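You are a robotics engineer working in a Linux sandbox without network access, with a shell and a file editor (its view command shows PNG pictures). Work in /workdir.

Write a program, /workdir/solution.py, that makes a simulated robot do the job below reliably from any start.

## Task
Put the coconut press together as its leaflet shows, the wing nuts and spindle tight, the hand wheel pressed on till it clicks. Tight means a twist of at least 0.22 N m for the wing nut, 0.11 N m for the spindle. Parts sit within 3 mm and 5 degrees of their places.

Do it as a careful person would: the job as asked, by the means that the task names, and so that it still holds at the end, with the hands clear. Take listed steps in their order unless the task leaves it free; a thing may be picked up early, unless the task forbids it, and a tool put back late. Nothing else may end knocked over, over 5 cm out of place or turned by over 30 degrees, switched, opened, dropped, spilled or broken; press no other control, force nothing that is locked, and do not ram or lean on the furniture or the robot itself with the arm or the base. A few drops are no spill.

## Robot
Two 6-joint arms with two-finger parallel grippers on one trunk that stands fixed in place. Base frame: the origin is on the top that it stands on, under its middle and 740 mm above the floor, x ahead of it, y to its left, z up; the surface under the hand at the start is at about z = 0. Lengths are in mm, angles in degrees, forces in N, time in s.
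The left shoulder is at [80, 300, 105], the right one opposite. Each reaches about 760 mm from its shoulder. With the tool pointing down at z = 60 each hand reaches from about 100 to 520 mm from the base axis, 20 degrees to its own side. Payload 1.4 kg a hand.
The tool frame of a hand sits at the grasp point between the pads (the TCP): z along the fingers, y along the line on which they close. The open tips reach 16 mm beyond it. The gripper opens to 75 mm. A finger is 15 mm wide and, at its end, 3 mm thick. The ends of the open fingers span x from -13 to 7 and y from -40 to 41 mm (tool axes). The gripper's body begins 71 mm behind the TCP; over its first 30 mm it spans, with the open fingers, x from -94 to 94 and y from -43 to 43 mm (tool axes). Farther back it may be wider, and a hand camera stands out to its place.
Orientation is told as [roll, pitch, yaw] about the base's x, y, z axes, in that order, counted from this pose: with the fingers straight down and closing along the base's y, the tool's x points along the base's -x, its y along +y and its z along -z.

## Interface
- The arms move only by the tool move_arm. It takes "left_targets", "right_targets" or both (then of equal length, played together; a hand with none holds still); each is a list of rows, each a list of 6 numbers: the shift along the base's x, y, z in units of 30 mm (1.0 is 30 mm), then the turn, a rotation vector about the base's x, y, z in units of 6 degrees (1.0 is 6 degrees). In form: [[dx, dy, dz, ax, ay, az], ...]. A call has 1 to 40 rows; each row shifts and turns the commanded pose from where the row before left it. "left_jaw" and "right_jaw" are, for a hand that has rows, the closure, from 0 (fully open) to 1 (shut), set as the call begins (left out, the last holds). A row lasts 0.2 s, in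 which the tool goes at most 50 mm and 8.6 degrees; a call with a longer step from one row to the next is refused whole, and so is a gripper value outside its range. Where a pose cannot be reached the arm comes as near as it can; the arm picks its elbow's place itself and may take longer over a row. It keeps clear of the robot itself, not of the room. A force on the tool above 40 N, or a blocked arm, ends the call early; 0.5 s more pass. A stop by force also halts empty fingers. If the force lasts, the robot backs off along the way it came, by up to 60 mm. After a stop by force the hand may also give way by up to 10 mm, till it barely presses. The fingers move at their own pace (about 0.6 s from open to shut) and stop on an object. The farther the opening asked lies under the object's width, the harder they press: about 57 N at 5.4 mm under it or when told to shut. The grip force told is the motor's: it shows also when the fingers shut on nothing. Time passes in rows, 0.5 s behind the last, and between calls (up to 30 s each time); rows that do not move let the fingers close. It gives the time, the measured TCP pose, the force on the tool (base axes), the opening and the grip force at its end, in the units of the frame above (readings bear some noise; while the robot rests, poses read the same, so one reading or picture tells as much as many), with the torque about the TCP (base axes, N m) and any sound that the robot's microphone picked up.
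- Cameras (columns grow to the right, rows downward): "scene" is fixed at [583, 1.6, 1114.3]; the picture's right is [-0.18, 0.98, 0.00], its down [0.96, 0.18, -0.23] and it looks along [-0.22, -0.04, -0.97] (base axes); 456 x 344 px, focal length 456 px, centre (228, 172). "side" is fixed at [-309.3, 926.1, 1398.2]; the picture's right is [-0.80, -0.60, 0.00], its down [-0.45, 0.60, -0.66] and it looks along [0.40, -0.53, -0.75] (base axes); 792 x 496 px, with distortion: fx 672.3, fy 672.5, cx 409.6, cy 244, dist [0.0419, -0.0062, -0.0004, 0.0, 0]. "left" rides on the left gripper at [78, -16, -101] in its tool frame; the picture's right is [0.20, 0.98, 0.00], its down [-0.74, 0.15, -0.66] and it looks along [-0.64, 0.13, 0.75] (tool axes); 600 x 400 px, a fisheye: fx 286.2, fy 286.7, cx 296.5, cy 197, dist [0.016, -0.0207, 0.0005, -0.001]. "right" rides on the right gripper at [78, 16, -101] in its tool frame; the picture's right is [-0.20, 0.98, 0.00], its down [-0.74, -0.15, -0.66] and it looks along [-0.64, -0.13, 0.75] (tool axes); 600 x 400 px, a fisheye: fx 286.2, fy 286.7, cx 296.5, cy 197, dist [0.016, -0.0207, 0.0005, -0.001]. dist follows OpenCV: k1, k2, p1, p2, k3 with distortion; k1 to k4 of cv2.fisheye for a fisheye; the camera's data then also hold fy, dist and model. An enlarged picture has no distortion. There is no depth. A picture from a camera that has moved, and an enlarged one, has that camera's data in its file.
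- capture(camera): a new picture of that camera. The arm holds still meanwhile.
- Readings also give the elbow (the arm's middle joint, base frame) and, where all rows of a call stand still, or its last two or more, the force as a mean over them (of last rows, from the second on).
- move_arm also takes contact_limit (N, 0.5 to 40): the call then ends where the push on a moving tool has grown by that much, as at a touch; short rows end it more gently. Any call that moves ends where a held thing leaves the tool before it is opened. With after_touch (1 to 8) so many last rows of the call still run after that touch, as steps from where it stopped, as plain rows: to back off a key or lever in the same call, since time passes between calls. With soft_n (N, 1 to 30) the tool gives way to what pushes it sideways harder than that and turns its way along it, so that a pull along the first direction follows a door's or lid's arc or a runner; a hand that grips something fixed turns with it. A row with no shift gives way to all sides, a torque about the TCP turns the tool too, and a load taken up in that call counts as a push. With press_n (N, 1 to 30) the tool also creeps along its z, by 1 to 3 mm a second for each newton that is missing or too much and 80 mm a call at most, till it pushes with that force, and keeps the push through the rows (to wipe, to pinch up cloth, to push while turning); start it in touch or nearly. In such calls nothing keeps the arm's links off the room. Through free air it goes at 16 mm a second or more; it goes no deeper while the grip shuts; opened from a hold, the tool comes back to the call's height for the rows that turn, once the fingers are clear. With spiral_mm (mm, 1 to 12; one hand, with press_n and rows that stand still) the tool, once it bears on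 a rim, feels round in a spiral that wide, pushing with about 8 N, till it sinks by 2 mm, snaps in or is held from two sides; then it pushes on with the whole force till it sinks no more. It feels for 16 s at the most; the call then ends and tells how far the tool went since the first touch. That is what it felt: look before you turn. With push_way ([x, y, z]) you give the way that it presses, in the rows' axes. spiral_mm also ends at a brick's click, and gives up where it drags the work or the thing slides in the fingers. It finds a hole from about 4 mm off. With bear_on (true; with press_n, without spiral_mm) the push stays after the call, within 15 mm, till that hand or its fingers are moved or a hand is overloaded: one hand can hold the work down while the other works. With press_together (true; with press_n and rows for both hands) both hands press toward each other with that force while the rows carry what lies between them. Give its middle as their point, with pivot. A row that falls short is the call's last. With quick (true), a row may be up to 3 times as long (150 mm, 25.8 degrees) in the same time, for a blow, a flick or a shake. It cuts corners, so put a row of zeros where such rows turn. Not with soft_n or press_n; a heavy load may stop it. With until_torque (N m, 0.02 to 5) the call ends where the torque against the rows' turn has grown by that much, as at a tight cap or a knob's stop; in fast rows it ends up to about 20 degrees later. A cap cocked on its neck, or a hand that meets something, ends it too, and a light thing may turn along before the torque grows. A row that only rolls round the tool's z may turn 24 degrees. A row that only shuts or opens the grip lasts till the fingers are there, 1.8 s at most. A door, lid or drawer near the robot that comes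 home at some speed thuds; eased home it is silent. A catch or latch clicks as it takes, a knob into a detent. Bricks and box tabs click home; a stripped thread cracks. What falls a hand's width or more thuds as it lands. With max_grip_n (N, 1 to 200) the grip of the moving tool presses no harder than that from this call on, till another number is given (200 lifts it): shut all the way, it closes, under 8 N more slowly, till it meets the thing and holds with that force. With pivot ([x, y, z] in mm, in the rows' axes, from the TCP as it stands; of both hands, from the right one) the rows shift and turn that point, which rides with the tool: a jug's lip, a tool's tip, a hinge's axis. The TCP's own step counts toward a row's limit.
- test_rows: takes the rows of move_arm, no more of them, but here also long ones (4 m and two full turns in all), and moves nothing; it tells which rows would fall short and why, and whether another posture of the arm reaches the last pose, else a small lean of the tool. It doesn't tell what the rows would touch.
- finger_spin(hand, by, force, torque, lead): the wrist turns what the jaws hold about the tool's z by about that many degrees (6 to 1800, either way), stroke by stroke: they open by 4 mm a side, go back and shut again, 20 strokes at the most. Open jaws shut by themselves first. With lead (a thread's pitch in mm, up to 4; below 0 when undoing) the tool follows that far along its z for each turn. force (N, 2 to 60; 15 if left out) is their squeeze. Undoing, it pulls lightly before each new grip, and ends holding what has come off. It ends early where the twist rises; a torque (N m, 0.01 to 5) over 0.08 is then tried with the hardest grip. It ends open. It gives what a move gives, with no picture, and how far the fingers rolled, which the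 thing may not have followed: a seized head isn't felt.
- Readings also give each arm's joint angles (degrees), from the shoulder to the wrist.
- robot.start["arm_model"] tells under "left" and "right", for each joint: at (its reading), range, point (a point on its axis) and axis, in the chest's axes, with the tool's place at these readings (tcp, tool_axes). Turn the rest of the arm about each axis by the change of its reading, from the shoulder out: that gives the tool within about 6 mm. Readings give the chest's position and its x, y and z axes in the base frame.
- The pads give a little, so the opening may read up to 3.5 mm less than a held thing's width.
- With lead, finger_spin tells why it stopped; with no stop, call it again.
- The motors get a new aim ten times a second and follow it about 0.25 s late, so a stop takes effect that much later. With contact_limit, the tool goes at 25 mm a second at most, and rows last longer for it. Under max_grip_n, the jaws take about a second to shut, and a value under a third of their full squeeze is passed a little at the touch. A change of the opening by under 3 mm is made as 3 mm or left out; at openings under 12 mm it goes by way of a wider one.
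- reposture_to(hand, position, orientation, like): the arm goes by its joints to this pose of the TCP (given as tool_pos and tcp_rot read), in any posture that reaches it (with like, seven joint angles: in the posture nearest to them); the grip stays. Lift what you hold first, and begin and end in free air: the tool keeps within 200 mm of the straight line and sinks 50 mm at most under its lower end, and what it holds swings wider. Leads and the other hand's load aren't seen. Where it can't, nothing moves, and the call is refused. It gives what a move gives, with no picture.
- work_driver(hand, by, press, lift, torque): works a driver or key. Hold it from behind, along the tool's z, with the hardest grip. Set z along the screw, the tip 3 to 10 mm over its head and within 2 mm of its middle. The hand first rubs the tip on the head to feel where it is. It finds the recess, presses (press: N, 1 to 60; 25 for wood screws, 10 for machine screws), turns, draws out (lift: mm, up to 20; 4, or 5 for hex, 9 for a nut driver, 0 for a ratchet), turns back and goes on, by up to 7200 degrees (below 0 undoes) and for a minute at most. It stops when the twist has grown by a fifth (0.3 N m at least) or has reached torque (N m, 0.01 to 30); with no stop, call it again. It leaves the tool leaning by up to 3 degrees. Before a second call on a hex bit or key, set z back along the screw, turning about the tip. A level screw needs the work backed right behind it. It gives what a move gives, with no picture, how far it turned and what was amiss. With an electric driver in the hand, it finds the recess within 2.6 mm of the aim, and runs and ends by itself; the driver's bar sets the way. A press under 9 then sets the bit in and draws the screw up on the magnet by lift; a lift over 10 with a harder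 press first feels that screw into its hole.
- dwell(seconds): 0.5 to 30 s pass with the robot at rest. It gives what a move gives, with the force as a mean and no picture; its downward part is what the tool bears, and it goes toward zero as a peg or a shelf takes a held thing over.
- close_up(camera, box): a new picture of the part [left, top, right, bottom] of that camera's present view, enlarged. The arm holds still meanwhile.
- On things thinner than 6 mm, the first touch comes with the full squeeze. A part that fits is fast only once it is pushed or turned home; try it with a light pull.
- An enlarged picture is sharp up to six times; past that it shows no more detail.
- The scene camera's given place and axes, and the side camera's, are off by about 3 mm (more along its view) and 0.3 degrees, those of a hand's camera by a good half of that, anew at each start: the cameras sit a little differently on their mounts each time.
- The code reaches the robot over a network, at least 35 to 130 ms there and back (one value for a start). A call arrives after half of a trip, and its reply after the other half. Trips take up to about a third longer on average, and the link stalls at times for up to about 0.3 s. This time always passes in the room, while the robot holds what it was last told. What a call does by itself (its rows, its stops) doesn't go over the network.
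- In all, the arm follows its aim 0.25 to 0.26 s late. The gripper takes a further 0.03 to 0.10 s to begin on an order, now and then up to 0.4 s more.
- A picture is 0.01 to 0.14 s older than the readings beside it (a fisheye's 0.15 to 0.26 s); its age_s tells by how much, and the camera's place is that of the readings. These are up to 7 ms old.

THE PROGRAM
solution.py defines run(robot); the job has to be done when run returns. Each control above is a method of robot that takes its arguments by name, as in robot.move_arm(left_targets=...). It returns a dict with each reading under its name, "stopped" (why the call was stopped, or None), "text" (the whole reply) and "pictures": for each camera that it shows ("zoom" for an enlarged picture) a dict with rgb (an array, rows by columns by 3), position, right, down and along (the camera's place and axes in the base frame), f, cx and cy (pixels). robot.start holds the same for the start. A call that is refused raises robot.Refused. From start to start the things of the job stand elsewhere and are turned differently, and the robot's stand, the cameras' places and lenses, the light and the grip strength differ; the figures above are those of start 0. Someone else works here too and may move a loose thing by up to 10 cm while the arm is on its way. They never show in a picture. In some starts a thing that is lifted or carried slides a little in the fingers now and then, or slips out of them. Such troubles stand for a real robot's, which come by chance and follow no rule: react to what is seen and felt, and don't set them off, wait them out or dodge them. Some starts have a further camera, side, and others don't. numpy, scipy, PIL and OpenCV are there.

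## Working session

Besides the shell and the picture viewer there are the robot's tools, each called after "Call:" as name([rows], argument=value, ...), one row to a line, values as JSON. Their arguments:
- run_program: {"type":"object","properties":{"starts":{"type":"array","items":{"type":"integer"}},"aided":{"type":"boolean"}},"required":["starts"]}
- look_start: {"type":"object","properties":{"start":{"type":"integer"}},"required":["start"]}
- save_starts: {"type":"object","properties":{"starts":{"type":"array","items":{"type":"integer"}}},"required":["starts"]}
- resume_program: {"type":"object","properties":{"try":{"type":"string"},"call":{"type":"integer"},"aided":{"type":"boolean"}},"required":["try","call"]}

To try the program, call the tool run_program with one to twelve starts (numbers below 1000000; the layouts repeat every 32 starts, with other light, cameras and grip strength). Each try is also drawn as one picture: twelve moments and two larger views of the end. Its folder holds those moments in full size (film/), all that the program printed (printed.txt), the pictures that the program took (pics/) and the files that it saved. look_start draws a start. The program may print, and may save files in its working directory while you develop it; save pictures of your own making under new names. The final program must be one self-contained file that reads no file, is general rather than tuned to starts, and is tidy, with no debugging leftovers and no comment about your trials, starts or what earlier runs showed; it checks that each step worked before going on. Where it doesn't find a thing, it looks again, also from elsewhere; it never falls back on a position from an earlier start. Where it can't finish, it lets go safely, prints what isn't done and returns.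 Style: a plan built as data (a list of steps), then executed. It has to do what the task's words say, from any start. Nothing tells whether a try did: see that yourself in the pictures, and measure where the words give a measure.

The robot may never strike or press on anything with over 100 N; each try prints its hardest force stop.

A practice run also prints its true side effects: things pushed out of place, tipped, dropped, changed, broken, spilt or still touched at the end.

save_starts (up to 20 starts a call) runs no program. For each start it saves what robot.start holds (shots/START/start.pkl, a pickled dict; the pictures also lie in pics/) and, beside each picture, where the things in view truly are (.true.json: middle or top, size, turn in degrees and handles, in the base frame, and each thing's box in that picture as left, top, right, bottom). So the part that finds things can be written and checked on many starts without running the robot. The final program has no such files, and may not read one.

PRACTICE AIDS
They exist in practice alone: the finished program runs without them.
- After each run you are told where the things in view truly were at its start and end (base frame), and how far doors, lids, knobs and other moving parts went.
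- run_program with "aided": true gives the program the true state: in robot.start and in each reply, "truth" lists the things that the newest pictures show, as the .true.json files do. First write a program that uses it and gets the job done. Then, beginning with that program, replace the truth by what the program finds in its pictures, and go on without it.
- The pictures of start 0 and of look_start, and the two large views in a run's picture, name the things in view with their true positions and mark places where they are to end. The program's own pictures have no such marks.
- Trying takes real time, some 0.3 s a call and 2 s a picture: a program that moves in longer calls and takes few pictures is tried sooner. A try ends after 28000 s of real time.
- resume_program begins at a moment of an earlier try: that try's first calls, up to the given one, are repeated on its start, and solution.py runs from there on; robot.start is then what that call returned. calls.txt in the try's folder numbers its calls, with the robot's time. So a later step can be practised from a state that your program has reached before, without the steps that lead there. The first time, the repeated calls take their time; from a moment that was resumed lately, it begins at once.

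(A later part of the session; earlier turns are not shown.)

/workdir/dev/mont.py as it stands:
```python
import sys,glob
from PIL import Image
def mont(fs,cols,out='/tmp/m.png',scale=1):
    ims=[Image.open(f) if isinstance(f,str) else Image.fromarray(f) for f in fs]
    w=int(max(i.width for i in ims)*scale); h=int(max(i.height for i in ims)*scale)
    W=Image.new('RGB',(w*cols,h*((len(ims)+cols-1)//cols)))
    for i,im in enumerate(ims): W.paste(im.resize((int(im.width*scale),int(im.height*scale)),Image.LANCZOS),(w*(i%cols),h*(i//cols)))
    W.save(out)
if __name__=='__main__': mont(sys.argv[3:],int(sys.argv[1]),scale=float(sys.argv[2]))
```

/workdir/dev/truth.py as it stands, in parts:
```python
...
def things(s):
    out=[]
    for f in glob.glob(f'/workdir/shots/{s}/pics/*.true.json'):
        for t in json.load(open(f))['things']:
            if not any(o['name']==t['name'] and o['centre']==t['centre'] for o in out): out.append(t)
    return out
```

```bash
cd /workdir && cat src/50_arm.py src/60_world.py
```

```text
# ---------------------------------------------------------------- the arms

LINKS, BEND, TCP = np.array([264.0, 252.25, 73.98]), 13.755, np.array([44.0, 0.0, 166.33])
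LOW, HIGH = np.array([-145, -88, 25, -88, -88, -118.0]), np.array([145, 118, 175, 88, 88, 118.0])
OPENING, DOWN = 75.0, np.diag([-1.0, 1, -1])
REST = np.array([0, -45, 135, -25, 0, 0.0])


def chain(q, base, links=LINKS):
    """Tool frames, wrist frames and the places of shoulder, elbow and wrist hinge, for joint angles q.

    The joints are: turn of the arm, shoulder, elbow, wrist pitch, wrist side, roll.
    """
    swing = spin(2, q[..., 0])
    pitch = [q[..., 1], q[..., 1] + q[..., 2] - BEND, q[..., 1] + q[..., 2] + q[..., 3]]
    points = [base + 20 * swing[..., 0]]
    for angle, length in zip(pitch, links):
        R = swing @ spin(1, angle)
        points.append(points[-1] + length * R[..., 2])
    tool = R @ spin(0, q[..., 4]) @ spin(2, q[..., 5])
    return frame(points[3] + tool @ TCP, tool), frame(points[3], R), points[:3]


def joints_for(T, base):
    """Joint angles for tool frames; NaN where they are out of reach."""
    W = T[..., :3, 3] - T[..., :3, :3] @ TCP - base
    swing = np.degrees(np.arctan2(W[..., 1], W[..., 0]))
    M = spin(2, -swing) @ T[..., :3, :3]
    pitch = (np.arctan2(M[..., 0, 2], M[..., 2, 2]) + np.pi / 2) % (2 * np.pi) - np.pi / 2
    r = np.hypot(W[..., 0], W[..., 1]) - 20 - LINKS[2] * np.sin(pitch)
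    z = W[..., 2] - LINKS[2] * np.cos(pitch)
    with np.errstate(invalid="ignore"):
        bend = np.arccos((r * r + z * z - LINKS[0] ** 2 - LINKS[1] ** 2) / (2 * LINKS[0] * LINKS[1]))
    lean = np.arctan2(r, z) - np.arctan2(LINKS[1] * np.sin(bend), LINKS[0] + LINKS[1] * np.cos(bend))
    lean, bend, pitch = np.degrees([lean, bend, pitch])
    return np.stack([swing, lean, bend + BEND, pitch - lean - bend - BEND,
                     np.degrees(np.arcsin(-M[..., 1, 2].clip(-1, 1))),
                     np.degrees(np.arctan2(M[..., 1, 0], M[..., 1, 1]))], -1)


class Trouble(Exception):
    """A step went wrong in a way that another try may mend."""


class Arm:
    """One arm: where its tool truly is, and moves that allow for the friction in its soft joints."""
    ERRORS = np.r_[1, 1.5, 1.5, 2.5, 2.5, 2.5,                 # zero points of the joints
                   0.02, 0.08, 0.08, 0.4, 0.4, 0.2,            # sag per N m
                   0.06, 0.03, 0.03, 0.05, 0.06, 0.06,         # backlash
                   4, 3, 2, 0.3, 0.5, 0.01,                    # place of the base
                   1.2, 1.2, 0.8]                              # link lengths
    BACKLASH = np.array([0.13, 0.02, 0.01, 0.05, 0.14, 0.1])
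    WANDER = np.array([0.6, 0.6, 0.6, 0.13, 0.13, 0.13])
    LEAD = np.array([[-0.35, -1.5, -0.9, -1.1, -1.05, -0.7], [0.33, 1.1, 0.8, 0.95, 1.05, 0.6]])
    JERK = np.array([0.07, 0.2, 0.25, 0.15, 0.13, 0.13])       # scatter of a small step

    def __init__(self, robot, name, belief):
        self.robot, self.name, self.belief = robot, name, belief
        axes = robot.start["arm_model"][name]["point"]
        self.base = np.array(robot.start["chest position"]) + [axes[0][0], axes[0][1], axes[1][2]]
        self.keys = [name + " joints", name + " wander"]
        belief.restart(self.keys[0], self.ERRORS)
        belief.restart(self.keys[1], self.WANDER)
        self.slack, self.q, self.held, self.calibrated = np.zeros(6), None, None, False
        self.read(robot.start)
        self.aim, self.lead = self.q.copy(), self.LEAD.copy()
        self.camera = Thing(belief, name).put(inv(self.told) @ View(robot.start["pictures"][name]).pose,
                                              [1.8, 1.8, 1.8, 0.22, 0.22, 0.22], self)
        eye, along = self.camera.local[:3, 3], self.camera.local[:3, 2]
        self.camera_balls = np.vstack([row_of_balls((-15, 0, -120), eye - 15 * along, 8, 7),
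                                       [(*(eye - 10 * along), 20)]])

    def read(self, reply):
        get = lambda key: reply[f"{self.name}_{key}"]
        roll, pitch, yaw = get("tcp_rot")
        self.told = frame(get("tool_pos"), spin(2, yaw) @ spin(1, pitch) @ spin(0, roll) @ DOWN)
        self.gap, self.squeeze = get("finger_gap"), get("grip_force")
        self.force = np.array(reply.get(self.name + "_mean force", get("force")))
        self.torque, self.reply = np.array(get("ft_torque")), reply
        self.passed(joints_for(self.told, self.base))

    def passed(self, q):
        if self.q is not None:
            self.slack = (self.slack + (q - self.q) / 0.2).clip(-1, 1)
            keep = np.exp(-(np.abs(q - self.q) @ [6, 6, 5, 4, 3, 1.5]) / 200)
            self.belief.loosen(self.keys[1], self.WANDER * np.sqrt(1 - keep ** 2), keep)
        self.q = q

    def levers(self, q):
        """Tool frame, and its motion per radian of each joint (6 x 6; mm and radians)."""
        T, wrist, (shoulder, elbow, hinge) = chain(q, self.base)
        axes = np.array([Z, wrist[:3, 1], wrist[:3, 1], wrist[:3, 1], wrist[:3, 0], T[:3, 2]])
        pivots = np.array([self.base, shoulder, elbow, hinge, wrist[:3, 3], wrist[:3, 3]])
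        return T, np.vstack([np.cross(axes, T[:3, 3] - pivots).T, axes.T])

    @functools.lru_cache(8)
    def weight_torques(self, *q):
        T, J = self.levers(np.array(q))
        down = np.array([0, 0, -0.00981])
        torques = J.T @ np.r_[down, np.cross(T[:3, :3] @ [-35, 0, -110], down)]
        upper, fore = np.sin(np.radians([q[1], q[1] + q[2] - BEND]))
        return torques + [0, 1.67 * fore + 4.5 * upper, 1.67 * fore, 0, 0, 0]

    def pose(self, q=None):
        """Where the tool truly is when the motors read q."""
        q, e = self.q if q is None else q, self.belief[self.keys[0]]
        bent = q + e[:6] + e[6:12] * self.weight_torques(*q) - (self.BACKLASH + e[12:18]) * self.slack
        T = chain(bent, np.zeros(3), LINKS + e[24:])[0]
        return nudge(frame(self.base + e[18:21], rot(e[21:24])) @ T, self.belief[self.keys[1]])

    def readings_for(self, T):
        """The motor readings at which the tool truly is at T."""
        q = joints_for(T, self.base)
        for _ in range(4):
            if np.isnan(q).any():
                raise Trouble("out of reach")
            q = joints_for(nudge(chain(q, self.base)[0], between(self.pose(q), T)), self.base)
        if np.isnan(q).any():
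            raise Trouble("out of reach")
        return q

    @property
    def bias(self):
        """True joint angles less the readings."""
        return self.belief[self.keys[0]][:6]

    def ease(self, q):
        """How far true joint angles stay from their limits, in degrees (NaN counts as far beyond)."""
        wrist = chain(q, self.base)[1][..., :2, 3] - self.base[:2]
        room = np.minimum(q - self.bias - LOW, HIGH - q + self.bias).min(-1)
        return np.nan_to_num(np.minimum(room, (np.linalg.norm(wrist, axis=-1) - 90) / 4), nan=-99)

    def balls(self, q, gap):
        """The bulk of the arm for true joint angles q (one set or many); the last two are at the shoulder."""
        tool, wrist, (shoulder, elbow, hinge) = chain(q, self.base)
        links = [np.concatenate([a + (b - a) * t, np.full(a.shape[:-1] + (1,), 46)], -1)
                 for a, b in ((elbow, hinge), (shoulder, elbow)) for t in (1, 0.8, 0.6, 0.4, 0.2)]
        return np.concatenate([placed(tool, np.vstack([hand_balls(gap), self.camera_balls])),
                               placed(wrist, WRIST_BALLS), np.stack(links, -2)], -2)

    def bulk(self):
        """The bulk of the arm as it stands."""
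        return self.balls(joints_for(self.pose(), self.base), self.gap)

    def send(self, aims, gap=None, **options):
        """Play the motors' aims, one for each row; false if the robot stopped the move."""
        rows = []
        for aim in aims:
            aim = aim.clip(LOW + 0.3, HIGH - 0.3)
            for count in itertools.count(1):
                poses = chain(np.linspace(self.aim, aim, count + 1), self.base)[0]
                steps = np.array([between(a, b) for a, b in zip(poses, poses[1:])])
                if (np.linalg.norm(steps.reshape(-1, 2, 3), axis=2) < [48, 8.4]).all():
                    break
            rows += (steps / [30, 30, 30, 6, 6, 6]).tolist()
            self.aim = aim
        if gap is not None:
            options[self.name + "_jaw"] = float(np.clip(1 - gap / OPENING, 0, 1))
        for start in range(0, len(rows), 40):
            self.read(self.robot.move_arm(**{self.name + "_targets": rows[start:start + 40]}, **options))
            if self.reply["stopped"]:
                trace("stopped", self.reply["stopped"])
                self.aim = self.q.copy()
                return False
        return True

    def follow(self, path, pace=36, wait=0, still=1, free=True, **options):
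        """Move through the readings in path at pace (mm a row), each aim leading its joint by the friction.

        A move through free air also shows how large that lead has to be.
        """
        path = np.vstack([self.q, path])
        run = np.r_[0, np.cumsum(np.abs(np.diff(path, axis=0) * [7, 7, 6, 5, 5, 5]).max(1))]
        left, marks = 0.0, []
        while left < run[-1] - 0.5 or not marks:
            marks.insert(0, run[-1] - left)
            left += min(pace, 2.5 + 0.9 * left, 6 + 0.8 * (run[-1] - left))
        aims, last, turned_at, way = [], self.q, self.q, np.zeros(6)
        offset = (self.aim - self.q).clip(*1.25 * self.lead)
        for point in np.array([np.interp(marks, run, path[:, j]) for j in range(6)]).T:
            moving = np.abs(point - last) > 0.04
            now = np.where(moving, np.sign(point - last), way)
            turned_at, last, way = np.where(now != way, last, turned_at), np.where(moving, point, last), now
            offset = np.where(moving, np.where(way > 0, self.lead[1], self.lead[0]), offset)
            aims.append(last + offset)
        self.passed(turned_at)
        done = self.send([self.aim] * wait + aims + aims[-1:] * still, **options)
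        if done and free:
            for j in np.flatnonzero(way):
                side = int(way[j] > 0)
                step = np.clip(self.aim[j] - self.q[j] - self.lead[side, j], -0.8, 0.8)
                self.lead[[side, 1 - side], j] += np.array([0.5, 0.1]) * step
        return done

    def correction(self, goal, point, tolerance):
        """The joint step that best takes the tool to goal, judged at a point of the tool; and how far off it is.

        Each joint that moves adds a jerk of its own, so only those move that do more good than harm.
        """
        T, J = self.levers(self.q)
        lever, now = T[:3, :3] @ point, self.pose()
        J = np.vstack([np.radians(J[:3] + np.cross(J[3:].T, lever).T), J[3:]]) / tolerance[:, None]
        miss = np.r_[apply(goal, point) - apply(now, point), between(now, goal)[3:]] / tolerance
        choices = []
        for moved in itertools.product((0, 1), repeat=6):
            A = J * moved
            step = np.linalg.solve(A.T @ A + 0.02 * np.eye(6), A.T @ miss)
            jerk = self.JERK * np.where(step * (self.aim - self.q) > 0, 1, 1.4)
            choices.append((((miss - A @ step) ** 2).sum() + ((A * jerk) ** 2).sum() * 0.7, *step))
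        return np.array(min(choices)[1:]), np.abs(miss).max()

    def settle(self, goal, point, tolerance, tries=6):
        """Correct the tool's pose in free air until it is within tolerance of goal."""
        for _ in range(tries):
            step, off = self.correction(goal, point, np.array(tolerance))
            if off < 1 or not step.any():
                break
            if not self.follow(self.q + step, pace=10):
                raise Trouble("the arm was stopped")
        trace("settle", _, np.round(np.r_[apply(goal, point) - apply(self.pose(), point), between(self.pose(), goal)[3:]], 2))

    def line(self, goal, spacing=15):
        """Readings along the straight way from here to goal."""
        start, way = self.pose(), between(self.pose(), goal)
        count = int(max(np.linalg.norm(way[:3]) / spacing, np.linalg.norm(way[3:]) / 10)) + 1
        return [self.readings_for(nudge(start, way * (k + 1) / count)) for k in range(count)]

    def jaws(self, gap, rows=2, **options):
        """Set the fingers, with the arm at ease."""
        return self.send([self.q + (self.aim - self.q).clip(*0.7 * self.lead)] * rows, gap, **options)
# ---------------------------------------------------------------- the things on the table, and looking at them

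CELL = 4.0
AREA = np.stack(np.meshgrid(np.arange(-80, 800, CELL), np.arange(-800, 760, CELL), indexing="ij"), -1)
ARM_FOOT = Shape([(0, 0, [(0, 0, 0), (52, 0, 0), (52, 150, 0), (0, 150, 0)])], [box((-38, 38), (-102, 102), (0, 12))])
MAST = turned((0, 0, 0), (50, 0, 0), (50, 90, 0), (32, 100, 0), (32, 500, 0), (0, 500, 0))


class Survey:
    """A whole picture, read for where on the table each colour lies."""

    def __init__(self, view, eye, shapes, balls):
        self.view, self.eye, self.back = view, eye, inv(eye)
        self.open = np.ones(view.size[::-1], np.uint8)
        self._pixels, self._maps = {}, {}
        centres = apply(self.back, balls[:, :3])
        for centre, radius in zip(centres, balls[:, 3]):
            if np.linalg.norm(centre) > 1.6 * radius:
                across = unit(np.cross(centre, X))
                self.cover(centre + circle(radius + 1, 0, 10)[:, :2] @ [across, unit(np.cross(centre, across))])
        for shape, pose in shapes:
            self.cover_shape(shape, pose)
        self.colours = view.colours()
        uv, inside = self.pixels(0)
        top = view.sample(self.colours, uv[inside & (view.sample(self.open, uv) > 0)][::5])
        self.top = np.zeros(AREA.shape[:2], np.uint8)
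        if len(top) > 100:
            self.colours[..., :3] -= np.median(top[(top[:, 0] < np.percentile(top[:, 0], 12) + 0.1), :3], axis=0)
            bare = ndimage.binary_opening(self.map("table", 0) > 0.6, iterations=3)
            labels, _ = ndimage.label(bare)
            cells = np.argwhere(bare & (np.bincount(labels.ravel())[labels] > 400))
            if len(cells):
                cv2.fillConvexPoly(self.top, cv2.convexHull(cells[:, ::-1].astype(np.int32)), 1)

    def cover(self, points):
        points = points[unit(points)[:, 2] > 0.2]
        if len(points) > 2:
            outline = self.view.project(points).clip(-4000, 4000).round().astype(np.int32)
            cv2.fillConvexPoly(self.open, cv2.convexHull(outline), 0)
            self._maps.clear()

    def cover_shape(self, shape, pose):
        for piece in shape.pieces:
            self.cover(apply(self.back @ pose, piece))

    def pixels(self, z):
        if z not in self._pixels:
            points = apply(self.back, np.dstack([AREA, np.full(AREA.shape[:2], z)])).astype(np.float32)
            self._pixels[z] = self.view.project(points).astype(np.float32), self.view.shows(points, 1)
        return self._pixels[z]

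    def map(self, colour, z):
        """For each cell at height z, how much it shows the colour (None: whether it is in sight)."""
        if (colour, z) not in self._maps:
            share = self.open.astype(np.float32)
            if colour:
                middle, spread = COLOURS[colour]
                share *= np.exp(-(((self.colours - middle) / spread) ** 4).sum(2))
            uv, inside = self.pixels(z)
            self._maps[colour, z] = cv2.remap(share, uv, None, cv2.INTER_LINEAR) * inside
        return self._maps[colour, z]

    def mean(self, colour, points):
        """For each cell as the origin, the mean of the colour's map at the points."""
        total, (rows, columns) = np.zeros(AREA.shape[:2], np.float32), AREA.shape[:2]
        for i, j, k in np.round(points / [CELL, CELL, 8]).astype(int):
            total[max(-i, 0):rows - max(i, 0), max(-j, 0):columns - max(j, 0)] += \
                self.map(colour, 8.0 * k)[max(i, 0):rows - max(-i, 0), max(j, 0):columns - max(-j, 0)]
        return total / len(points)

    def likely(self, kind, rest, count):
        """The places where the colours suit a part best: (score, x, y, yaw)."""
        period, best, yaws = kind.period(rest), 0, 0
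        for yaw in np.arange(0, period, np.clip(900 / kind.shape.radius, 5, 22.5)) if period > 60 else [0]:
            T, score = flat(0, 0, yaw), self.top
            for colour, points in kind.marks(rest):
                points = apply(T, points)
                if colour == "table":
                    score = score * ((self.mean(colour, points) + 0.12) / (self.mean(None, points) + 0.2)) ** 2
                else:
                    score = score * self.mean(colour, points) / (0.6 * self.mean(None, points) + 0.4)
            best, yaws = np.maximum(best, score), np.where(score > best, yaw, yaws)
        best, found = cv2.GaussianBlur(best, (0, 0), 0.8), []
        for _ in range(count):
            at = np.unravel_index(best.argmax(), best.shape)
            found.append((best[at], *AREA[at], yaws[at]))
            best[np.linalg.norm(AREA - AREA[at], axis=2) < max(0.6 * kind.shape.radius, 25)] = 0
        return found


class World:
    FLOOR = np.diag(np.square([0.12, 0.12, 0.2, 0.06, 0.06, 0.06]))

    def __init__(self, robot):
        self.robot, self.belief = robot, Belief()
        self.arms = [Arm(robot, name, self.belief) for name in ("left", "right")]
        self.fixed = [Thing(self.belief, name).put(View(picture).pose, [3.5, 3.5, 5, 0.35, 0.35, 0.35])
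                      for name, picture in robot.start["pictures"].items() if name in ("scene", "side")]
        self.lenses = {name: View(picture) for name, picture in robot.start["pictures"].items()}
        self.things = {name: Thing(self.belief, name, KINDS[name.split()[-1]]) for name in
                       ("stand", "leaflet", "pan", "crossbar", "piston", "sieve", "bag", "cylinder", "block",
                        "beaker", "wheel", "first nut", "second nut", "spindle")}
        self.fixtures = [(ARM_FOOT, flat(*arm.base[:2])) for arm in self.arms] + [(MAST, flat(0, 0))]
        self.top, self.clutter = np.zeros(AREA.shape[:2], np.uint8), []

    def __getitem__(self, name):
        return self.things[name]

    def shapes(self, but=()):
        return self.fixtures + [(thing.shape, thing.pose()) for thing in self.things.values()
                                if thing.known and thing not in but]

    def screen(self, camera, but):
        back = inv(camera.pose())
        balls = placed(back, np.vstack([arm.bulk() for arm in self.arms]))
        balls = balls[np.linalg.norm(balls[:, :3], axis=1) > 1.5 * balls[:, 3]]
        balls[:, 3] = 1.2 * balls[:, 3] + 1
        return Screen([(shape, back @ pose) for shape, pose in self.shapes(but)], balls)

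    def picture(self, camera, points=None):
        """A new picture: the whole view, or a close-up of the points. None if they are out of view."""
        if points is None:
            return View(self.robot.capture(camera=camera.name)["pictures"][camera.name])
        lens, points = self.lenses[camera.name], apply(inv(camera.pose()), points)
        points = points[lens.shows(points, 0)]
        if len(points) < 2:
            return None
        uv = lens.project(points)
        shape = np.ones(2) if lens.fisheye else lens.size / lens.size.min()
        least = max(120 * lens.f[0] / np.linalg.norm(points.mean(0)), lens.size.min() / 6)
        half = np.minimum(max(least, *(1.15 * np.ptp(uv, axis=0) / shape)) * shape, lens.size) / 2
        if lens.fisheye and half[0] > 150:
            return self.picture(camera)
        middle = ((uv.min(0) + uv.max(0)) / 2).clip(half, lens.size - half)
        corners = np.r_[middle - half, middle + half].round().astype(int).tolist()
        return View(self.robot.close_up(camera=camera.name, box=corners)["pictures"]["zoom"])

    def fit(self, view, camera, thing, company=()):
        pose, spread = thing.seen_from(camera)
        members = [(other.shape, inv(thing.pose()) @ other.pose()) for other in (thing, *company)]
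        fit = Fit(view, members, pose, self.screen(camera, (thing, *company)))
        fit.search(spread)
        fit.refine(spread)
        return fit

    def learn(self, camera, thing, fit, loose=1.0):
        self.belief.learn(lambda: inv(camera.pose()) @ thing.pose(), thing.keys + camera.keys,
                          fit.pose, fit.H, fit.pull, self.FLOOR * loose ** 2)

    def survey(self, camera, view=None):
        return Survey(view or self.picture(camera), camera.pose(), self.shapes(),
                      np.vstack([arm.bulk() for arm in self.arms]))

    def stand_up(self, thing, rest, x, y, yaw, sigma):
        """Take a thing to lie on the table there."""
        thing.rest = rest
        thing.put(flat(x, y, yaw) @ rest, [sigma, sigma, 0.2, 0.15, 0.15, 1.5 * sigma * (thing.kind.period(rest) > 0)])

    def examine(self, camera, thing, rest, x, y, yaw):
        """Look closely at a place where the thing may be; gives the fit, or None."""
        back, period = inv(camera.pose()), thing.kind.period(rest)
        view = self.picture(camera, np.vstack([apply(flat(x, y, yaw + turn) @ rest, 1.1 * thing.shape.corners)
                                               for turn in (0, 90 * (thing.shape.radius < 100))]))
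        if view is None:
            return None
        turns = np.arange(0, period, 7.5)
        if thing.shape.radius > 100:
            turns = np.add.outer(np.arange(0, period, 90), np.arange(-12, 13, 3)).ravel()
        poses = [back @ flat(x, y, yaw + turn) @ rest for turn in (turns if period else [0])]
        steps = np.linspace(-1, 1, 15 if period else 25) * np.clip(0.45 * thing.shape.radius, 12, 32)
        fit = Fit(view, [(thing.shape, frame())], poses[0], self.screen(camera, (thing,)))
        fit.choose(poses, box(steps, steps, (0,)) @ back[:3, :3].T)
        T = camera.pose() @ fit.pose @ inv(rest)
        place = (rest, T[0, 3], T[1, 3], yaw_of(T))
        self.stand_up(thing, *place, 2.5)
        fit = self.fit(view, camera, thing)
        thing.local = None
        return fit, place

    def find(self, camera, things):
        """Search the camera's whole view for things whose place is not known."""
        survey = self.survey(camera)
        for thing in things:
            places = sorted(((score, k, *place) for k, rest in enumerate(thing.kind.rests)
                             for score, *place in survey.likely(thing.kind, rest, 3)), reverse=True)
            best = None
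            for score, k, *place in places:
                if score < max(0.2, 0.6 * places[0][0]):
                    break
                found = self.examine(camera, thing, thing.kind.rests[k], *place)
                if found:
                    trace("examine", camera.name, thing.name, score, found[0].match, found[0].count, found[1][1:], fit=found[0])
                    merit = score * found[0].match ** 2
                    if found[0].match > 0.5 and (best is None or merit > best[0]):
                        best = (merit, *found)
            if best:
                self.stand_up(thing, *best[2], 2.5)
                self.learn(camera, thing, best[1])
                survey.cover_shape(thing.shape, thing.pose())
        self.top |= survey.top
        return survey

    def note_clutter(self, survey):
        """Take large wooden or painted things that are not of the job as blocks in the way."""
        warm = sum(survey.map(colour, 24.0) for colour in ("wood", "brass", "red")) > 0.4
        labels, count = ndimage.label(ndimage.binary_opening(ndimage.binary_closing(warm, iterations=2), iterations=2))
        for k in range(1, count + 1):
            cells = AREA[labels == k]
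            if len(cells) > 700 and self.top[labels == k].mean() > 0.2:
                foot = cells[ConvexHull(cells).vertices]
                self.clutter.append((Shape([], [[(x, y, z) for x, y in foot for z in (0, 80)]]), frame()))

    def look(self, camera, things, points=None, least=0.45):
        """Measure things in one picture, close up on the points; gives those that were seen where expected."""
        view, seen = self.picture(camera, points), []
        for thing in things if view else ():
            fit = self.fit(view, camera, thing)
            trace("look", camera.name, thing.name, fit.match, fit.count, between(thing.seen_from(camera)[0], fit.pose), fit=fit)
            if fit.match > least and fit.count > 24:
                self.learn(camera, thing, fit)
                seen.append(thing)
        return seen

    def look_at(self, camera, thing, others=()):
        """Measure a thing close up, after the others in the same picture; true if it was seen."""
        return thing in self.look(camera, [*others, thing], apply(thing.pose(), thing.shape.corners))

    def in_view(self, camera, count):
        """The things that fill most of a camera's view, apart from those in a hand."""
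        lens, back, sizes = self.lenses[camera.name], inv(camera.pose()), []
        for thing in self.things.values():
            if thing.known and thing.name != "leaflet" and not isinstance(thing.parent, Arm):
                points = apply(back @ thing.pose(), thing.shape.corners)
                shown = lens.shows(points, 20).mean()
                sizes.append((shown * thing.shape.radius / np.linalg.norm(points.mean(0)), thing.name))
        return [self[name] for size, name in sorted(sizes, reverse=True)[:count] if size > 0.06]

    def orient(self, arm):
        """Learn where the hand truly is from all that its camera sees; true if that worked."""
        view, things = self.picture(arm.camera), self.in_view(arm.camera, 7)
        if things and not arm.calibrated:
            fit = self.fit(view, arm.camera, things[0], things[1:])
            trace("orient", arm.name, fit.match, fit.count, between(things[0].seen_from(arm.camera)[0], fit.pose), fit=fit)
            if fit.match < 0.45 or fit.count < 100:
                return False
            self.learn(arm.camera, things[0], fit, 10)
        for thing in things[:4 if arm.calibrated else 7]:
            fit = self.fit(view, arm.camera, thing)
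            trace("around", arm.name, thing.name, fit.match, fit.count, between(thing.seen_from(arm.camera)[0], fit.pose), fit=fit)
            if fit.match > 0.55 and fit.count > 30:
                self.learn(arm.camera, thing, fit, 2)
        return bool(things)

    def check_mount(self, arm):
        """Learn how the camera sits on the hand from the edges of the open fingers."""
        fingers = Thing(self.belief, arm.name + " fingers", Kind(make_fingers(), {})).put(frame(), [0.01] * 6, arm)
        pose, spread = fingers.seen_from(arm.camera)
        fit = Fit(self.picture(arm.camera), [(fingers.shape, frame())], pose, Screen([], np.zeros((0, 4))))
        fit.search(spread)
        fit.refine(spread)
        trace("mount", arm.name, fit.match, fit.count, between(pose, fit.pose), fit=fit)
        if fit.match > 0.5:
            self.learn(arm.camera, fingers, fit, 3)
```

```bash
cd /workdir && cat src/70_plan.py dev/harness.py dev/mk.sh dev/lib.py dev/truth.py
```

```text
# ---------------------------------------------------------------- keeping clear, and choosing grips

class Room:
    """What one arm has to keep clear of, but for some things; extra shapes count as well."""

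    def __init__(self, world, arm, but=(), extra=()):
        self.arm = arm
        shapes = world.shapes((*but, arm.held)) + world.clutter + list(extra)
        self.shapes = [(shape, inv(pose), apply(pose, shape.centre)) for shape, pose in shapes]
        self.other = np.vstack([other.bulk() for other in world.arms if other is not arm])
        self.other = self.other[self.other[:, 3] > 9]
        reach = np.vstack([AREA[world.top > 0], [(0, -410)]] + [apply(pose, shape.corners)[:, :2]
                                                                for shape, pose in world.shapes()])
        self.far, self.right = max(reach[:, 0].max(), 600) + 10, reach[:, 1].min() - 80

    def gaps(self, balls):
        points = balls[..., :3].reshape(-1, 3)
        gaps = np.minimum(points[:, 2], np.minimum(self.far - points[:, 0], points[:, 1] - self.right))
        square = (points ** 2).sum(1)
        for shape, back, centre in self.shapes:
            near = np.flatnonzero(square - 2 * points @ centre + centre @ centre < (shape.radius + shape.NEAR) ** 2)
            gaps[near] = np.minimum(gaps[near], shape.distance(apply(back, points[near])))
        near = np.flatnonzero(((points > self.other[:, :3].min(0) - 130)
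                               & (points < self.other[:, :3].max(0) + 130)).all(1))
        for *centre, radius in self.other:
            gaps[near] = np.minimum(gaps[near], np.linalg.norm(points[near] - centre, axis=1) - radius - 15)
        return gaps.reshape(balls.shape[:-1]) - balls[..., 3]

    def spare(self, q, gap):
        """The arm's clearance for close work, in multiples of what each part of it needs."""
        balls = self.arm.balls(q, gap)[..., :-2, :]
        return (self.gaps(balls) / np.interp(balls[..., 3], (2, 8, 20, 46), (1.6, 4, 7, 12))).min(-1)

    def clearance(self, q):
        """The clearance in mm of the arm and its load."""
        arm = self.arm
        balls = arm.balls(q, arm.gap)[..., :-2, :]
        if arm.held:
            skin = apply(inv(arm.pose()) @ arm.held.pose(), arm.held.shape.skin)
            balls = np.concatenate([balls, placed(chain(q, arm.base)[0], np.c_[skin, np.full(len(skin), 3)])], -2)
        return self.gaps(balls).min(-1)

    def passable(self, a, b, ends, margin):
        """Is the straight way between two sets of joint angles free? Near the route's ends less room will do."""
        q = np.linspace(a, b, int(travel(a, b) / 14) + 2)
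        need = np.min([np.minimum(margin, clear - 3 + 0.15 * travel(q, end)) for end, clear in ends], axis=0)
        return (self.clearance(q) > need).all()

    def route(self, goal, margin=20):
        """True joint angles that lead from where the arm is to goal."""
        arm, random = self.arm, np.random.default_rng(0)
        start = joints_for(arm.pose(), arm.base)
        ends = [(q, self.clearance(q)) for q in (start, goal)]
        if self.passable(start, goal, ends, margin):
            return [goal]
        for count, spread in ((60, 0.6), (160, 1.0), (300, 1.8)):
            share = random.uniform(-0.3, 1.3, (count, 1)).clip(0, 1)
            vias = start + share * (goal - start) + spread * random.normal(size=(count, 6)) * [8, 12, 14, 14, 10, 18]
            vias += spread * random.uniform(size=(count, 1)) * [0, -35, 0, 8, 0, 0]
            vias = vias.clip(LOW + arm.bias + 5, HIGH + arm.bias - 5)
            nodes = np.vstack([start, goal, vias[(self.clearance(vias) > margin) & (arm.ease(vias) > 0)]])
            lean = chain(nodes, arm.base)[0][:, 2, :3]
            cost = travel(nodes[:, None], nodes) + 40 + 300 * np.linalg.norm(lean[:, None] - lean, axis=2)
            free = set()
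            for _ in range(6 * count):
                length, before = dijkstra(cost, indices=1, return_predecessors=True)
                if np.isinf(length[0]):
                    break
                legs = [(0, before[0])]
                while legs[-1][1] != 1:
                    legs.append((legs[-1][1], before[legs[-1][1]]))
                for i, j in legs:
                    if (i, j) not in free and not self.passable(nodes[i], nodes[j], ends, margin):
                        cost[i, j] = cost[j, i] = 0
                        break
                    free.add((i, j))
                else:
                    return [nodes[j] for _, j in legs]
        if margin > 8:
            return self.route(goal, margin / 2)
        raise Trouble("no free way for the arm")

    def merits(self, tools, gap, lifts):
        """How good tool poses are to work at, coming straight from above; above zero they will do."""
        q = joints_for(shifted(tools[..., None, :, :], np.outer(lifts, Z)), self.arm.base)
        merit = np.minimum((self.arm.ease(q).min(-1) - 2.5) / 14, 1)
        ease = merit.copy()
        for k in range(len(lifts)):
            left = merit > 0
            if left.any():
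                merit[left] = np.minimum(merit[left], (self.spare(q[left][:, k], gap) - 1) / 1.5)
        return np.where(merit > 0, merit + 0.3 * ease, -1)


def travel(a, b):
    """About how far the hand goes between two sets of joint angles, in mm."""
    return np.linalg.norm((a - b) * [7, 6, 5, 3.5, 3, 2], axis=-1)


class Grips:
    """Ways to take a part: tool frames in the part's frame, with the jaws leaning about their closing line.

    sites: (x, y, direction of closing); floor: the height in the part that the fingertips reach down to.
    """
    PAD = np.array([-1.0, 0, 9])

    def __init__(self, width, sites, floor, force, play=11, tilts=range(-20, 61, 10), about=None):
        self.width, self.force, self.opening = width, force, min(width + 2 * play, OPENING)
        self.frames, self.tilts = [], []
        for (x, y, yaw), tilt in itertools.product(sites, tilts):
            R = rot(Z * (yaw - 90)) @ rot(-Y * tilt) @ DOWN
            z = about or floor + 7 * np.cos(np.radians(tilt)) + 7.5 * abs(np.sin(np.radians(tilt)))
            self.frames.append(frame([x, y, z] - R @ self.PAD, R))
            self.tilts.append(tilt)
        self.frames, self.tilts = np.array(self.frames), np.array(self.tilts)


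def turns(step):
    """Frames turned about z, all the way round."""
    return frame(R=spin(2, np.arange(0, 360, step)))


def alike(kind):
    """The turns about its z that leave a part as it is."""
    return turns(360 / kind.fold if kind.fold else 15)


def on_wall(radius, angles):
    return [(radius * np.cos(np.radians(a)), radius * np.sin(np.radians(a)), a + flip)
            for a in angles for flip in (0, 180)]


MIDDLE = [(0, 0, 90)]
GRIPS = {
    "beaker": Grips(52, MIDDLE, 23, 12, play=9),
    "pan": Grips(3, on_wall(64.5, [a for a in range(0, 360, 15) if abs(a - 270) > 20]), 6, 45, play=7,
                 tilts=range(-20, 31, 10)),
    "sieve": Grips(16, MIDDLE, 7, 30),
    "bag": Grips(23, MIDDLE, 54.5, 20),
    "cylinder": Grips(3, on_wall(46.3, [0]), 73, 45, play=8),
    "piston": Grips(24, MIDDLE, 29.5, 40),
    "crossbar": Grips(32, MIDDLE, 3, 50),
    "nut": Grips(20.8, MIDDLE, 3.5, 40),
    "spindle": Grips(27.4, MIDDLE, None, 50, tilts=[*range(-90, -29, 10), *range(30, 91, 5)], about=57),
    "wheel": Grips(49, [(0, 0, 30)], None, 50, about=19.5),
}

# ---- development harness
import pickle, time
class Log:
    def __init__(s, robot):
        s.r = robot; s.start = robot.start; s.Refused = robot.Refused; s.log = [('start', {}, robot.start)]; s.spent = {}
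    def __getattr__(s, n):
        def f(**k):
            t = time.time(); r = getattr(s.r, n)(**k); s.log.append((n, k, r)); a = s.spent.setdefault(n, [0, 0]); a[0] += 1; a[1] += time.time() - t; return r
        return f
    def save(s, name='log.pkl'):
        pickle.dump(s.log, open(name, 'wb')); print({k: (v[0], round(v[1])) for k, v in s.spent.items()})
#!/bin/bash
# mk.sh test.py [extra line]: build a development solution.py
cd /workdir; (for f in src/*.py; do cat $f; echo; echo; done; cat dev/harness.py; cat $1; echo "$2") > solution.py; python3 -c "import ast;ast.parse(open('/workdir/solution.py').read())"
import sys,pickle,glob,time; sys.path.insert(0,'/workdir/dev')
for f in sorted(glob.glob('/workdir/src/*.py')): exec(compile(open(f).read(),f,'exec'))
import truth
from mont import mont
np.set_printoptions(precision=2,suppress=True,linewidth=220)
NM={'press stand':'stand','drip pan':'pan','sieve disc':'sieve','pulp bag':'bag','press cylinder':'cylinder','piston':'piston','enamel beaker':'beaker','spindle block':'block','wing nut':'nut','crossbar':'crossbar','hand wheel':'wheel','spindle':'spindle','press leaflet':'leaflet'}
def truepose(t):
    if t['name']=='press leaflet': return flat(*t['centre'][:2],t['yaw']+90)
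    return flat(*t['centre'][:2],t['yaw'])@frame((0,{'press stand':29.25,'drip pan':16}.get(t['name'],0),0))
def trace(*a,**k): pass
class Fake:
    Refused=Exception
    def __init__(s,start): s.start=start
    def capture(s,camera): return {'pictures':{camera:s.start['pictures'][camera]}}
def start(s): return pickle.load(open(f'/workdir/shots/{s}/start.pkl','rb'))
import json,glob
def things(s):
    out=[]
    for f in glob.glob(f'/workdir/shots/{s}/pics/*.true.json'):
        for t in json.load(open(f))['things']:
            if not any(o['name']==t['name'] and o['centre']==t['centre'] for o in out): out.append(t)
    return out
```

View /workdir/start0/pics/000_scene.png

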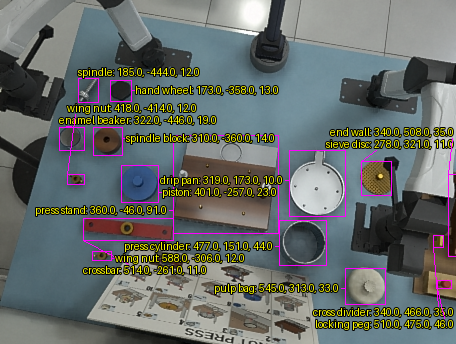

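View /workdir/start0/pics/000_side.png

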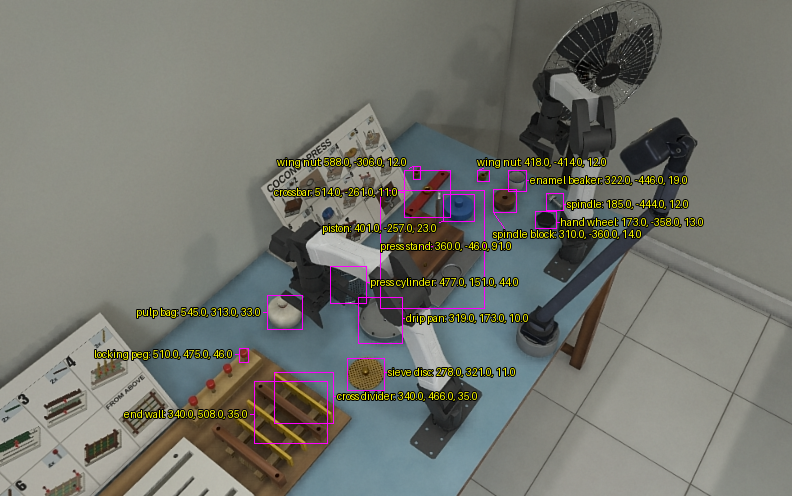

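```bash
cd /workdir && ls runs runs/015*/ && cat dev/mont.py dev/plot.py dev/t_stiff.py && python3 -c "
import sys; sys.path.insert(0,'dev')
import truth
for t in truth.things(0): print(t)
" | cut -c1-260
```

```text
runs:
003_start0
004_start9
005_start0
006_start3
007_start0
008_start18
009_start0
010_start11
010_start18
010_start22
011_start18
012_start0
013_start0
014_start0
015_start0

runs/015_start0/:
calls.txt
film
film.png
log.pkl
pics
printed.txt
rec.pkl
solution.py
import sys,glob
from PIL import Image
def mont(fs,cols,out='/tmp/m.png',scale=1):
    ims=[Image.open(f) if isinstance(f,str) else Image.fromarray(f) for f in fs]
    w=int(max(i.width for i in ims)*scale); h=int(max(i.height for i in ims)*scale)
    W=Image.new('RGB',(w*cols,h*((len(ims)+cols-1)//cols)))
    for i,im in enumerate(ims): W.paste(im.resize((int(im.width*scale),int(im.height*scale)),Image.LANCZOS),(w*(i%cols),h*(i//cols)))
    W.save(out)
if __name__=='__main__': mont(sys.argv[3:],int(sys.argv[1]),scale=float(sys.argv[2]))
import numpy as np, cv2
def plots(panels, cols=3, size=(420,260), out='/tmp/m.png'):
    ims=[]
    for title,series in panels:
        im=np.full((size[1],size[0],3),255,np.uint8); P=np.vstack([np.c_[s[0],s[1]] for s in series]); lo,hi=P.min(0),P.max(0); hi=np.where(hi-lo<1e-9,lo+1,hi)
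        f=lambda p:((p-lo)/(hi-lo)*[size[0]-60,-(size[1]-50)]+[45,size[1]-25]).round().astype(int)
        if lo[1]<0<hi[1]: cv2.line(im,tuple(f(np.array([lo[0],0]))),tuple(f(np.array([hi[0],0]))),(200,200,200))
        for k,s in enumerate(series):
            c=[(200,0,0),(0,0,220),(0,150,0),(0,140,200),(160,0,160),(90,90,90)][k%6]; p=f(np.c_[s[0],s[1]])
            if len(s)<3: cv2.polylines(im,[p],False,c,1,cv2.LINE_AA)
            for a in p: cv2.circle(im,tuple(a),1,c,-1)
        for t,at in ((title,(50,14)),('%.2f'%hi[1],(0,30)),('%.2f'%lo[1],(0,size[1]-25)),('%.2f'%lo[0],(40,size[1]-6)),('%.2f'%hi[0],(size[0]-60,size[1]-6))): cv2.putText(im,t,at,0,.42,(0,0,0),1,cv2.LINE_AA)
        ims.append(im)
    while len(ims)%cols: ims.append(ims[0]*0+255)
    cv2.imwrite(out,np.vstack([np.hstack(ims[i:i+cols]) for i in range(0,len(ims),cols)]))
def run(robot):
    rb = Log(robot); B = Belief(); a = Arm(rb, 'left', B); rec = []
    def note(tag):
        r = a.reply
        rec.append((tag, a.aim.copy(), a.q.copy(), chain(a.aim, a.base)[0][:3, 3], np.array(r.get('left_mean force', r['left_force'])), a.told[:3, 3].copy(), r['left_ft_torque']))
    try:
        a.send([a.aim] * 3, jaw=1)
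        D = np.diag([-1., 1, -1])
        for tilt, side in ((30, 0),):
            R = rot(X * side) @ rot(-Y * tilt) @ D
            a.follow(joints_for(frame((440, 300, 70), R), a.base))
            a.follow(joints_for(frame((440, 300, 32), R), a.base), pace=8)
            T = chain(a.aim, a.base)[0]
            for dz in list(range(0, 42, 2)) + [40] * 4 + list(range(36, -20, -4)):
                aim = joints_for(shifted(T, -Z * dz), a.base)
                a.send([aim] * 3); note(dz)
            a.follow(joints_for(frame((440, 300, 70), R), a.base))
            a.follow(joints_for(frame((440, 300, 32), R), a.base), pace=8)
            T = chain(a.aim, a.base)[0]
            a.send([joints_for(shifted(T, -Z * dz), a.base) for dz in range(2, 50, 2)], contact_limit=3); note('cl'); print(a.reply['stopped'])
            for k in range(2): a.send([a.aim] * 3); note('still')
            for n in (4, 10):
                r = rb.move_arm(left_targets=[[0] * 6] * 10, press_n=n, push_way=[0, 0, -1]); a.read(r); note('press'); print(r['stopped'], r['text'][-300:])
                for k in range(2): a.send([a.aim] * 3); note('still')
            a.follow(joints_for(frame((440, 300, 70), R), a.base), free=False); note('up')
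    finally:
        pickle.dump(rec, open('rec.pkl', 'wb')); rb.save()
{'name': 'press stand', 'centre': [360.0, -46.0, 91.0], 'size': [230.0, 217.0, 182.0], 'yaw': -88.0, 'tilt': 0, 'foot_top_z': [0.0, 182.0], 'box': [380, 190, 484, 308]}
{'name': 'drip pan', 'centre': [319.0, 173.0, 10.0], 'size': [132.0, 164.0, 20.0], 'yaw': -87.0, 'tilt': 0, 'foot_top_z': [0.0, 20.0], 'box': [358, 297, 402, 343]}
{'name': 'sieve disc', 'centre': [278.0, 321.0, 11.0], 'size': [86.0, 86.0, 21.0], 'yaw': 144.0, 'tilt': 0, 'foot_top_z': [0.0, 21.0], 'box': [347, 358, 384, 390]}
{'name': 'pulp bag', 'centre': [545.0, 313.0, 33.0], 'size': [82.0, 82.0, 65.0], 'yaw': -112.0, 'tilt': 0, 'foot_top_z': [0.0, 65.0], 'box': [267, 295, 302, 329]}
{'name': 'press cylinder', 'centre': [477.0, 151.0, 44.0], 'size': [96.0, 96.0, 88.0], 'yaw': -4.0, 'tilt': 0, 'foot_top_z': [0.0, 88.0], 'box': [330, 266, 366, 303]}
{'name': 'piston', 'centre': [401.0, -257.0, 23.0], 'size': [87.0, 87.0, 46.0], 'yaw': -3.0, 'tilt': 0, 'foot_top_z': [0.0, 46.0], 'box': [443, 194, 474, 221]}
{'name': 'crossbar', 'centre': [514.0, -261.0, 11.0], 'size': [212.0, 32.0, 22.0], 'yaw': -85.0, 'tilt': 0, 'foot_top_z': [0.0, 22.0], 'box': [404, 170, 450, 217]}
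{'name': 'enamel beaker', 'centre': [322.0, -446.0, 19.0], 'size': [52.0, 52.0, 39.0], 'yaw': 90.0, 'tilt': 0, 'foot_top_z': [0.0, 39.0], 'box': [508, 170, 526, 191]}
{'name': 'wing nut', 'centre': [418.0, -414.0, 12.0], 'size': [44.0, 21.0, 24.0], 'yaw': -105.0, 'tilt': 0, 'foot_top_z': [0.0, 24.0], 'box': [477, 170, 489, 181]}
{'name': 'wing nut', 'centre': [588.0, -306.0, 12.0], 'size': [44.0, 21.0, 24.0], 'yaw': -75.0, 'tilt': 0, 'foot_top_z': [0.0, 24.0], 'box': [413, 166, 420, 179]}
{'name': 'spindle', 'centre': [185.0, -444.0, 12.0], 'size': [28.0, 28.0, 75.0], 'yaw': -134.0, 'tilt': 82, 'foot_top_z': [-11.0, 34.0], 'box': [546, 193, 563, 210]}
{'name': 'hand wheel', 'centre': [173.0, -358.0, 13.0], 'size': [53.0, 53.0, 26.0], 'yaw': -73.0, 'tilt': 0, 'foot_top_z': [0.0, 26.0], 'box': [535, 211, 556, 228]}
{'name': 'spindle block', 'centre': [310.0, -360.0, 14.0], 'size': [64.0, 64.0, 28.0], 'yaw': 90.0, 'tilt': 0, 'foot_top_z': [0.0, 28.0], 'box': [493, 189, 516, 212]}
{'name': 'cross divider', 'centre': [340.0, 466.0, 35.0], 'size': [170.0, 6.0, 36.0], 'yaw': 0.0, 'tilt': 0, 'foot_top_z': [17.0, 53.0], 'box': [274, 372, 333, 423]}
{'name': 'locking peg', 'centre': [510.0, 475.0, 46.0], 'size': [18.0, 18.0, 64.0], 'yaw': 90.0, 'tilt': 0, 'foot_top_z': [14.0, 78.0], 'box': [239, 348, 248, 362]}
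{'name': 'end wall', 'centre': [340.0, 508.0, 35.0], 'size': [198.0, 18.0, 36.0], 'yaw': 0.0, 'tilt': 0, 'foot_top_z': [17.0, 53.0], 'box': [254, 381, 327, 443]}
```

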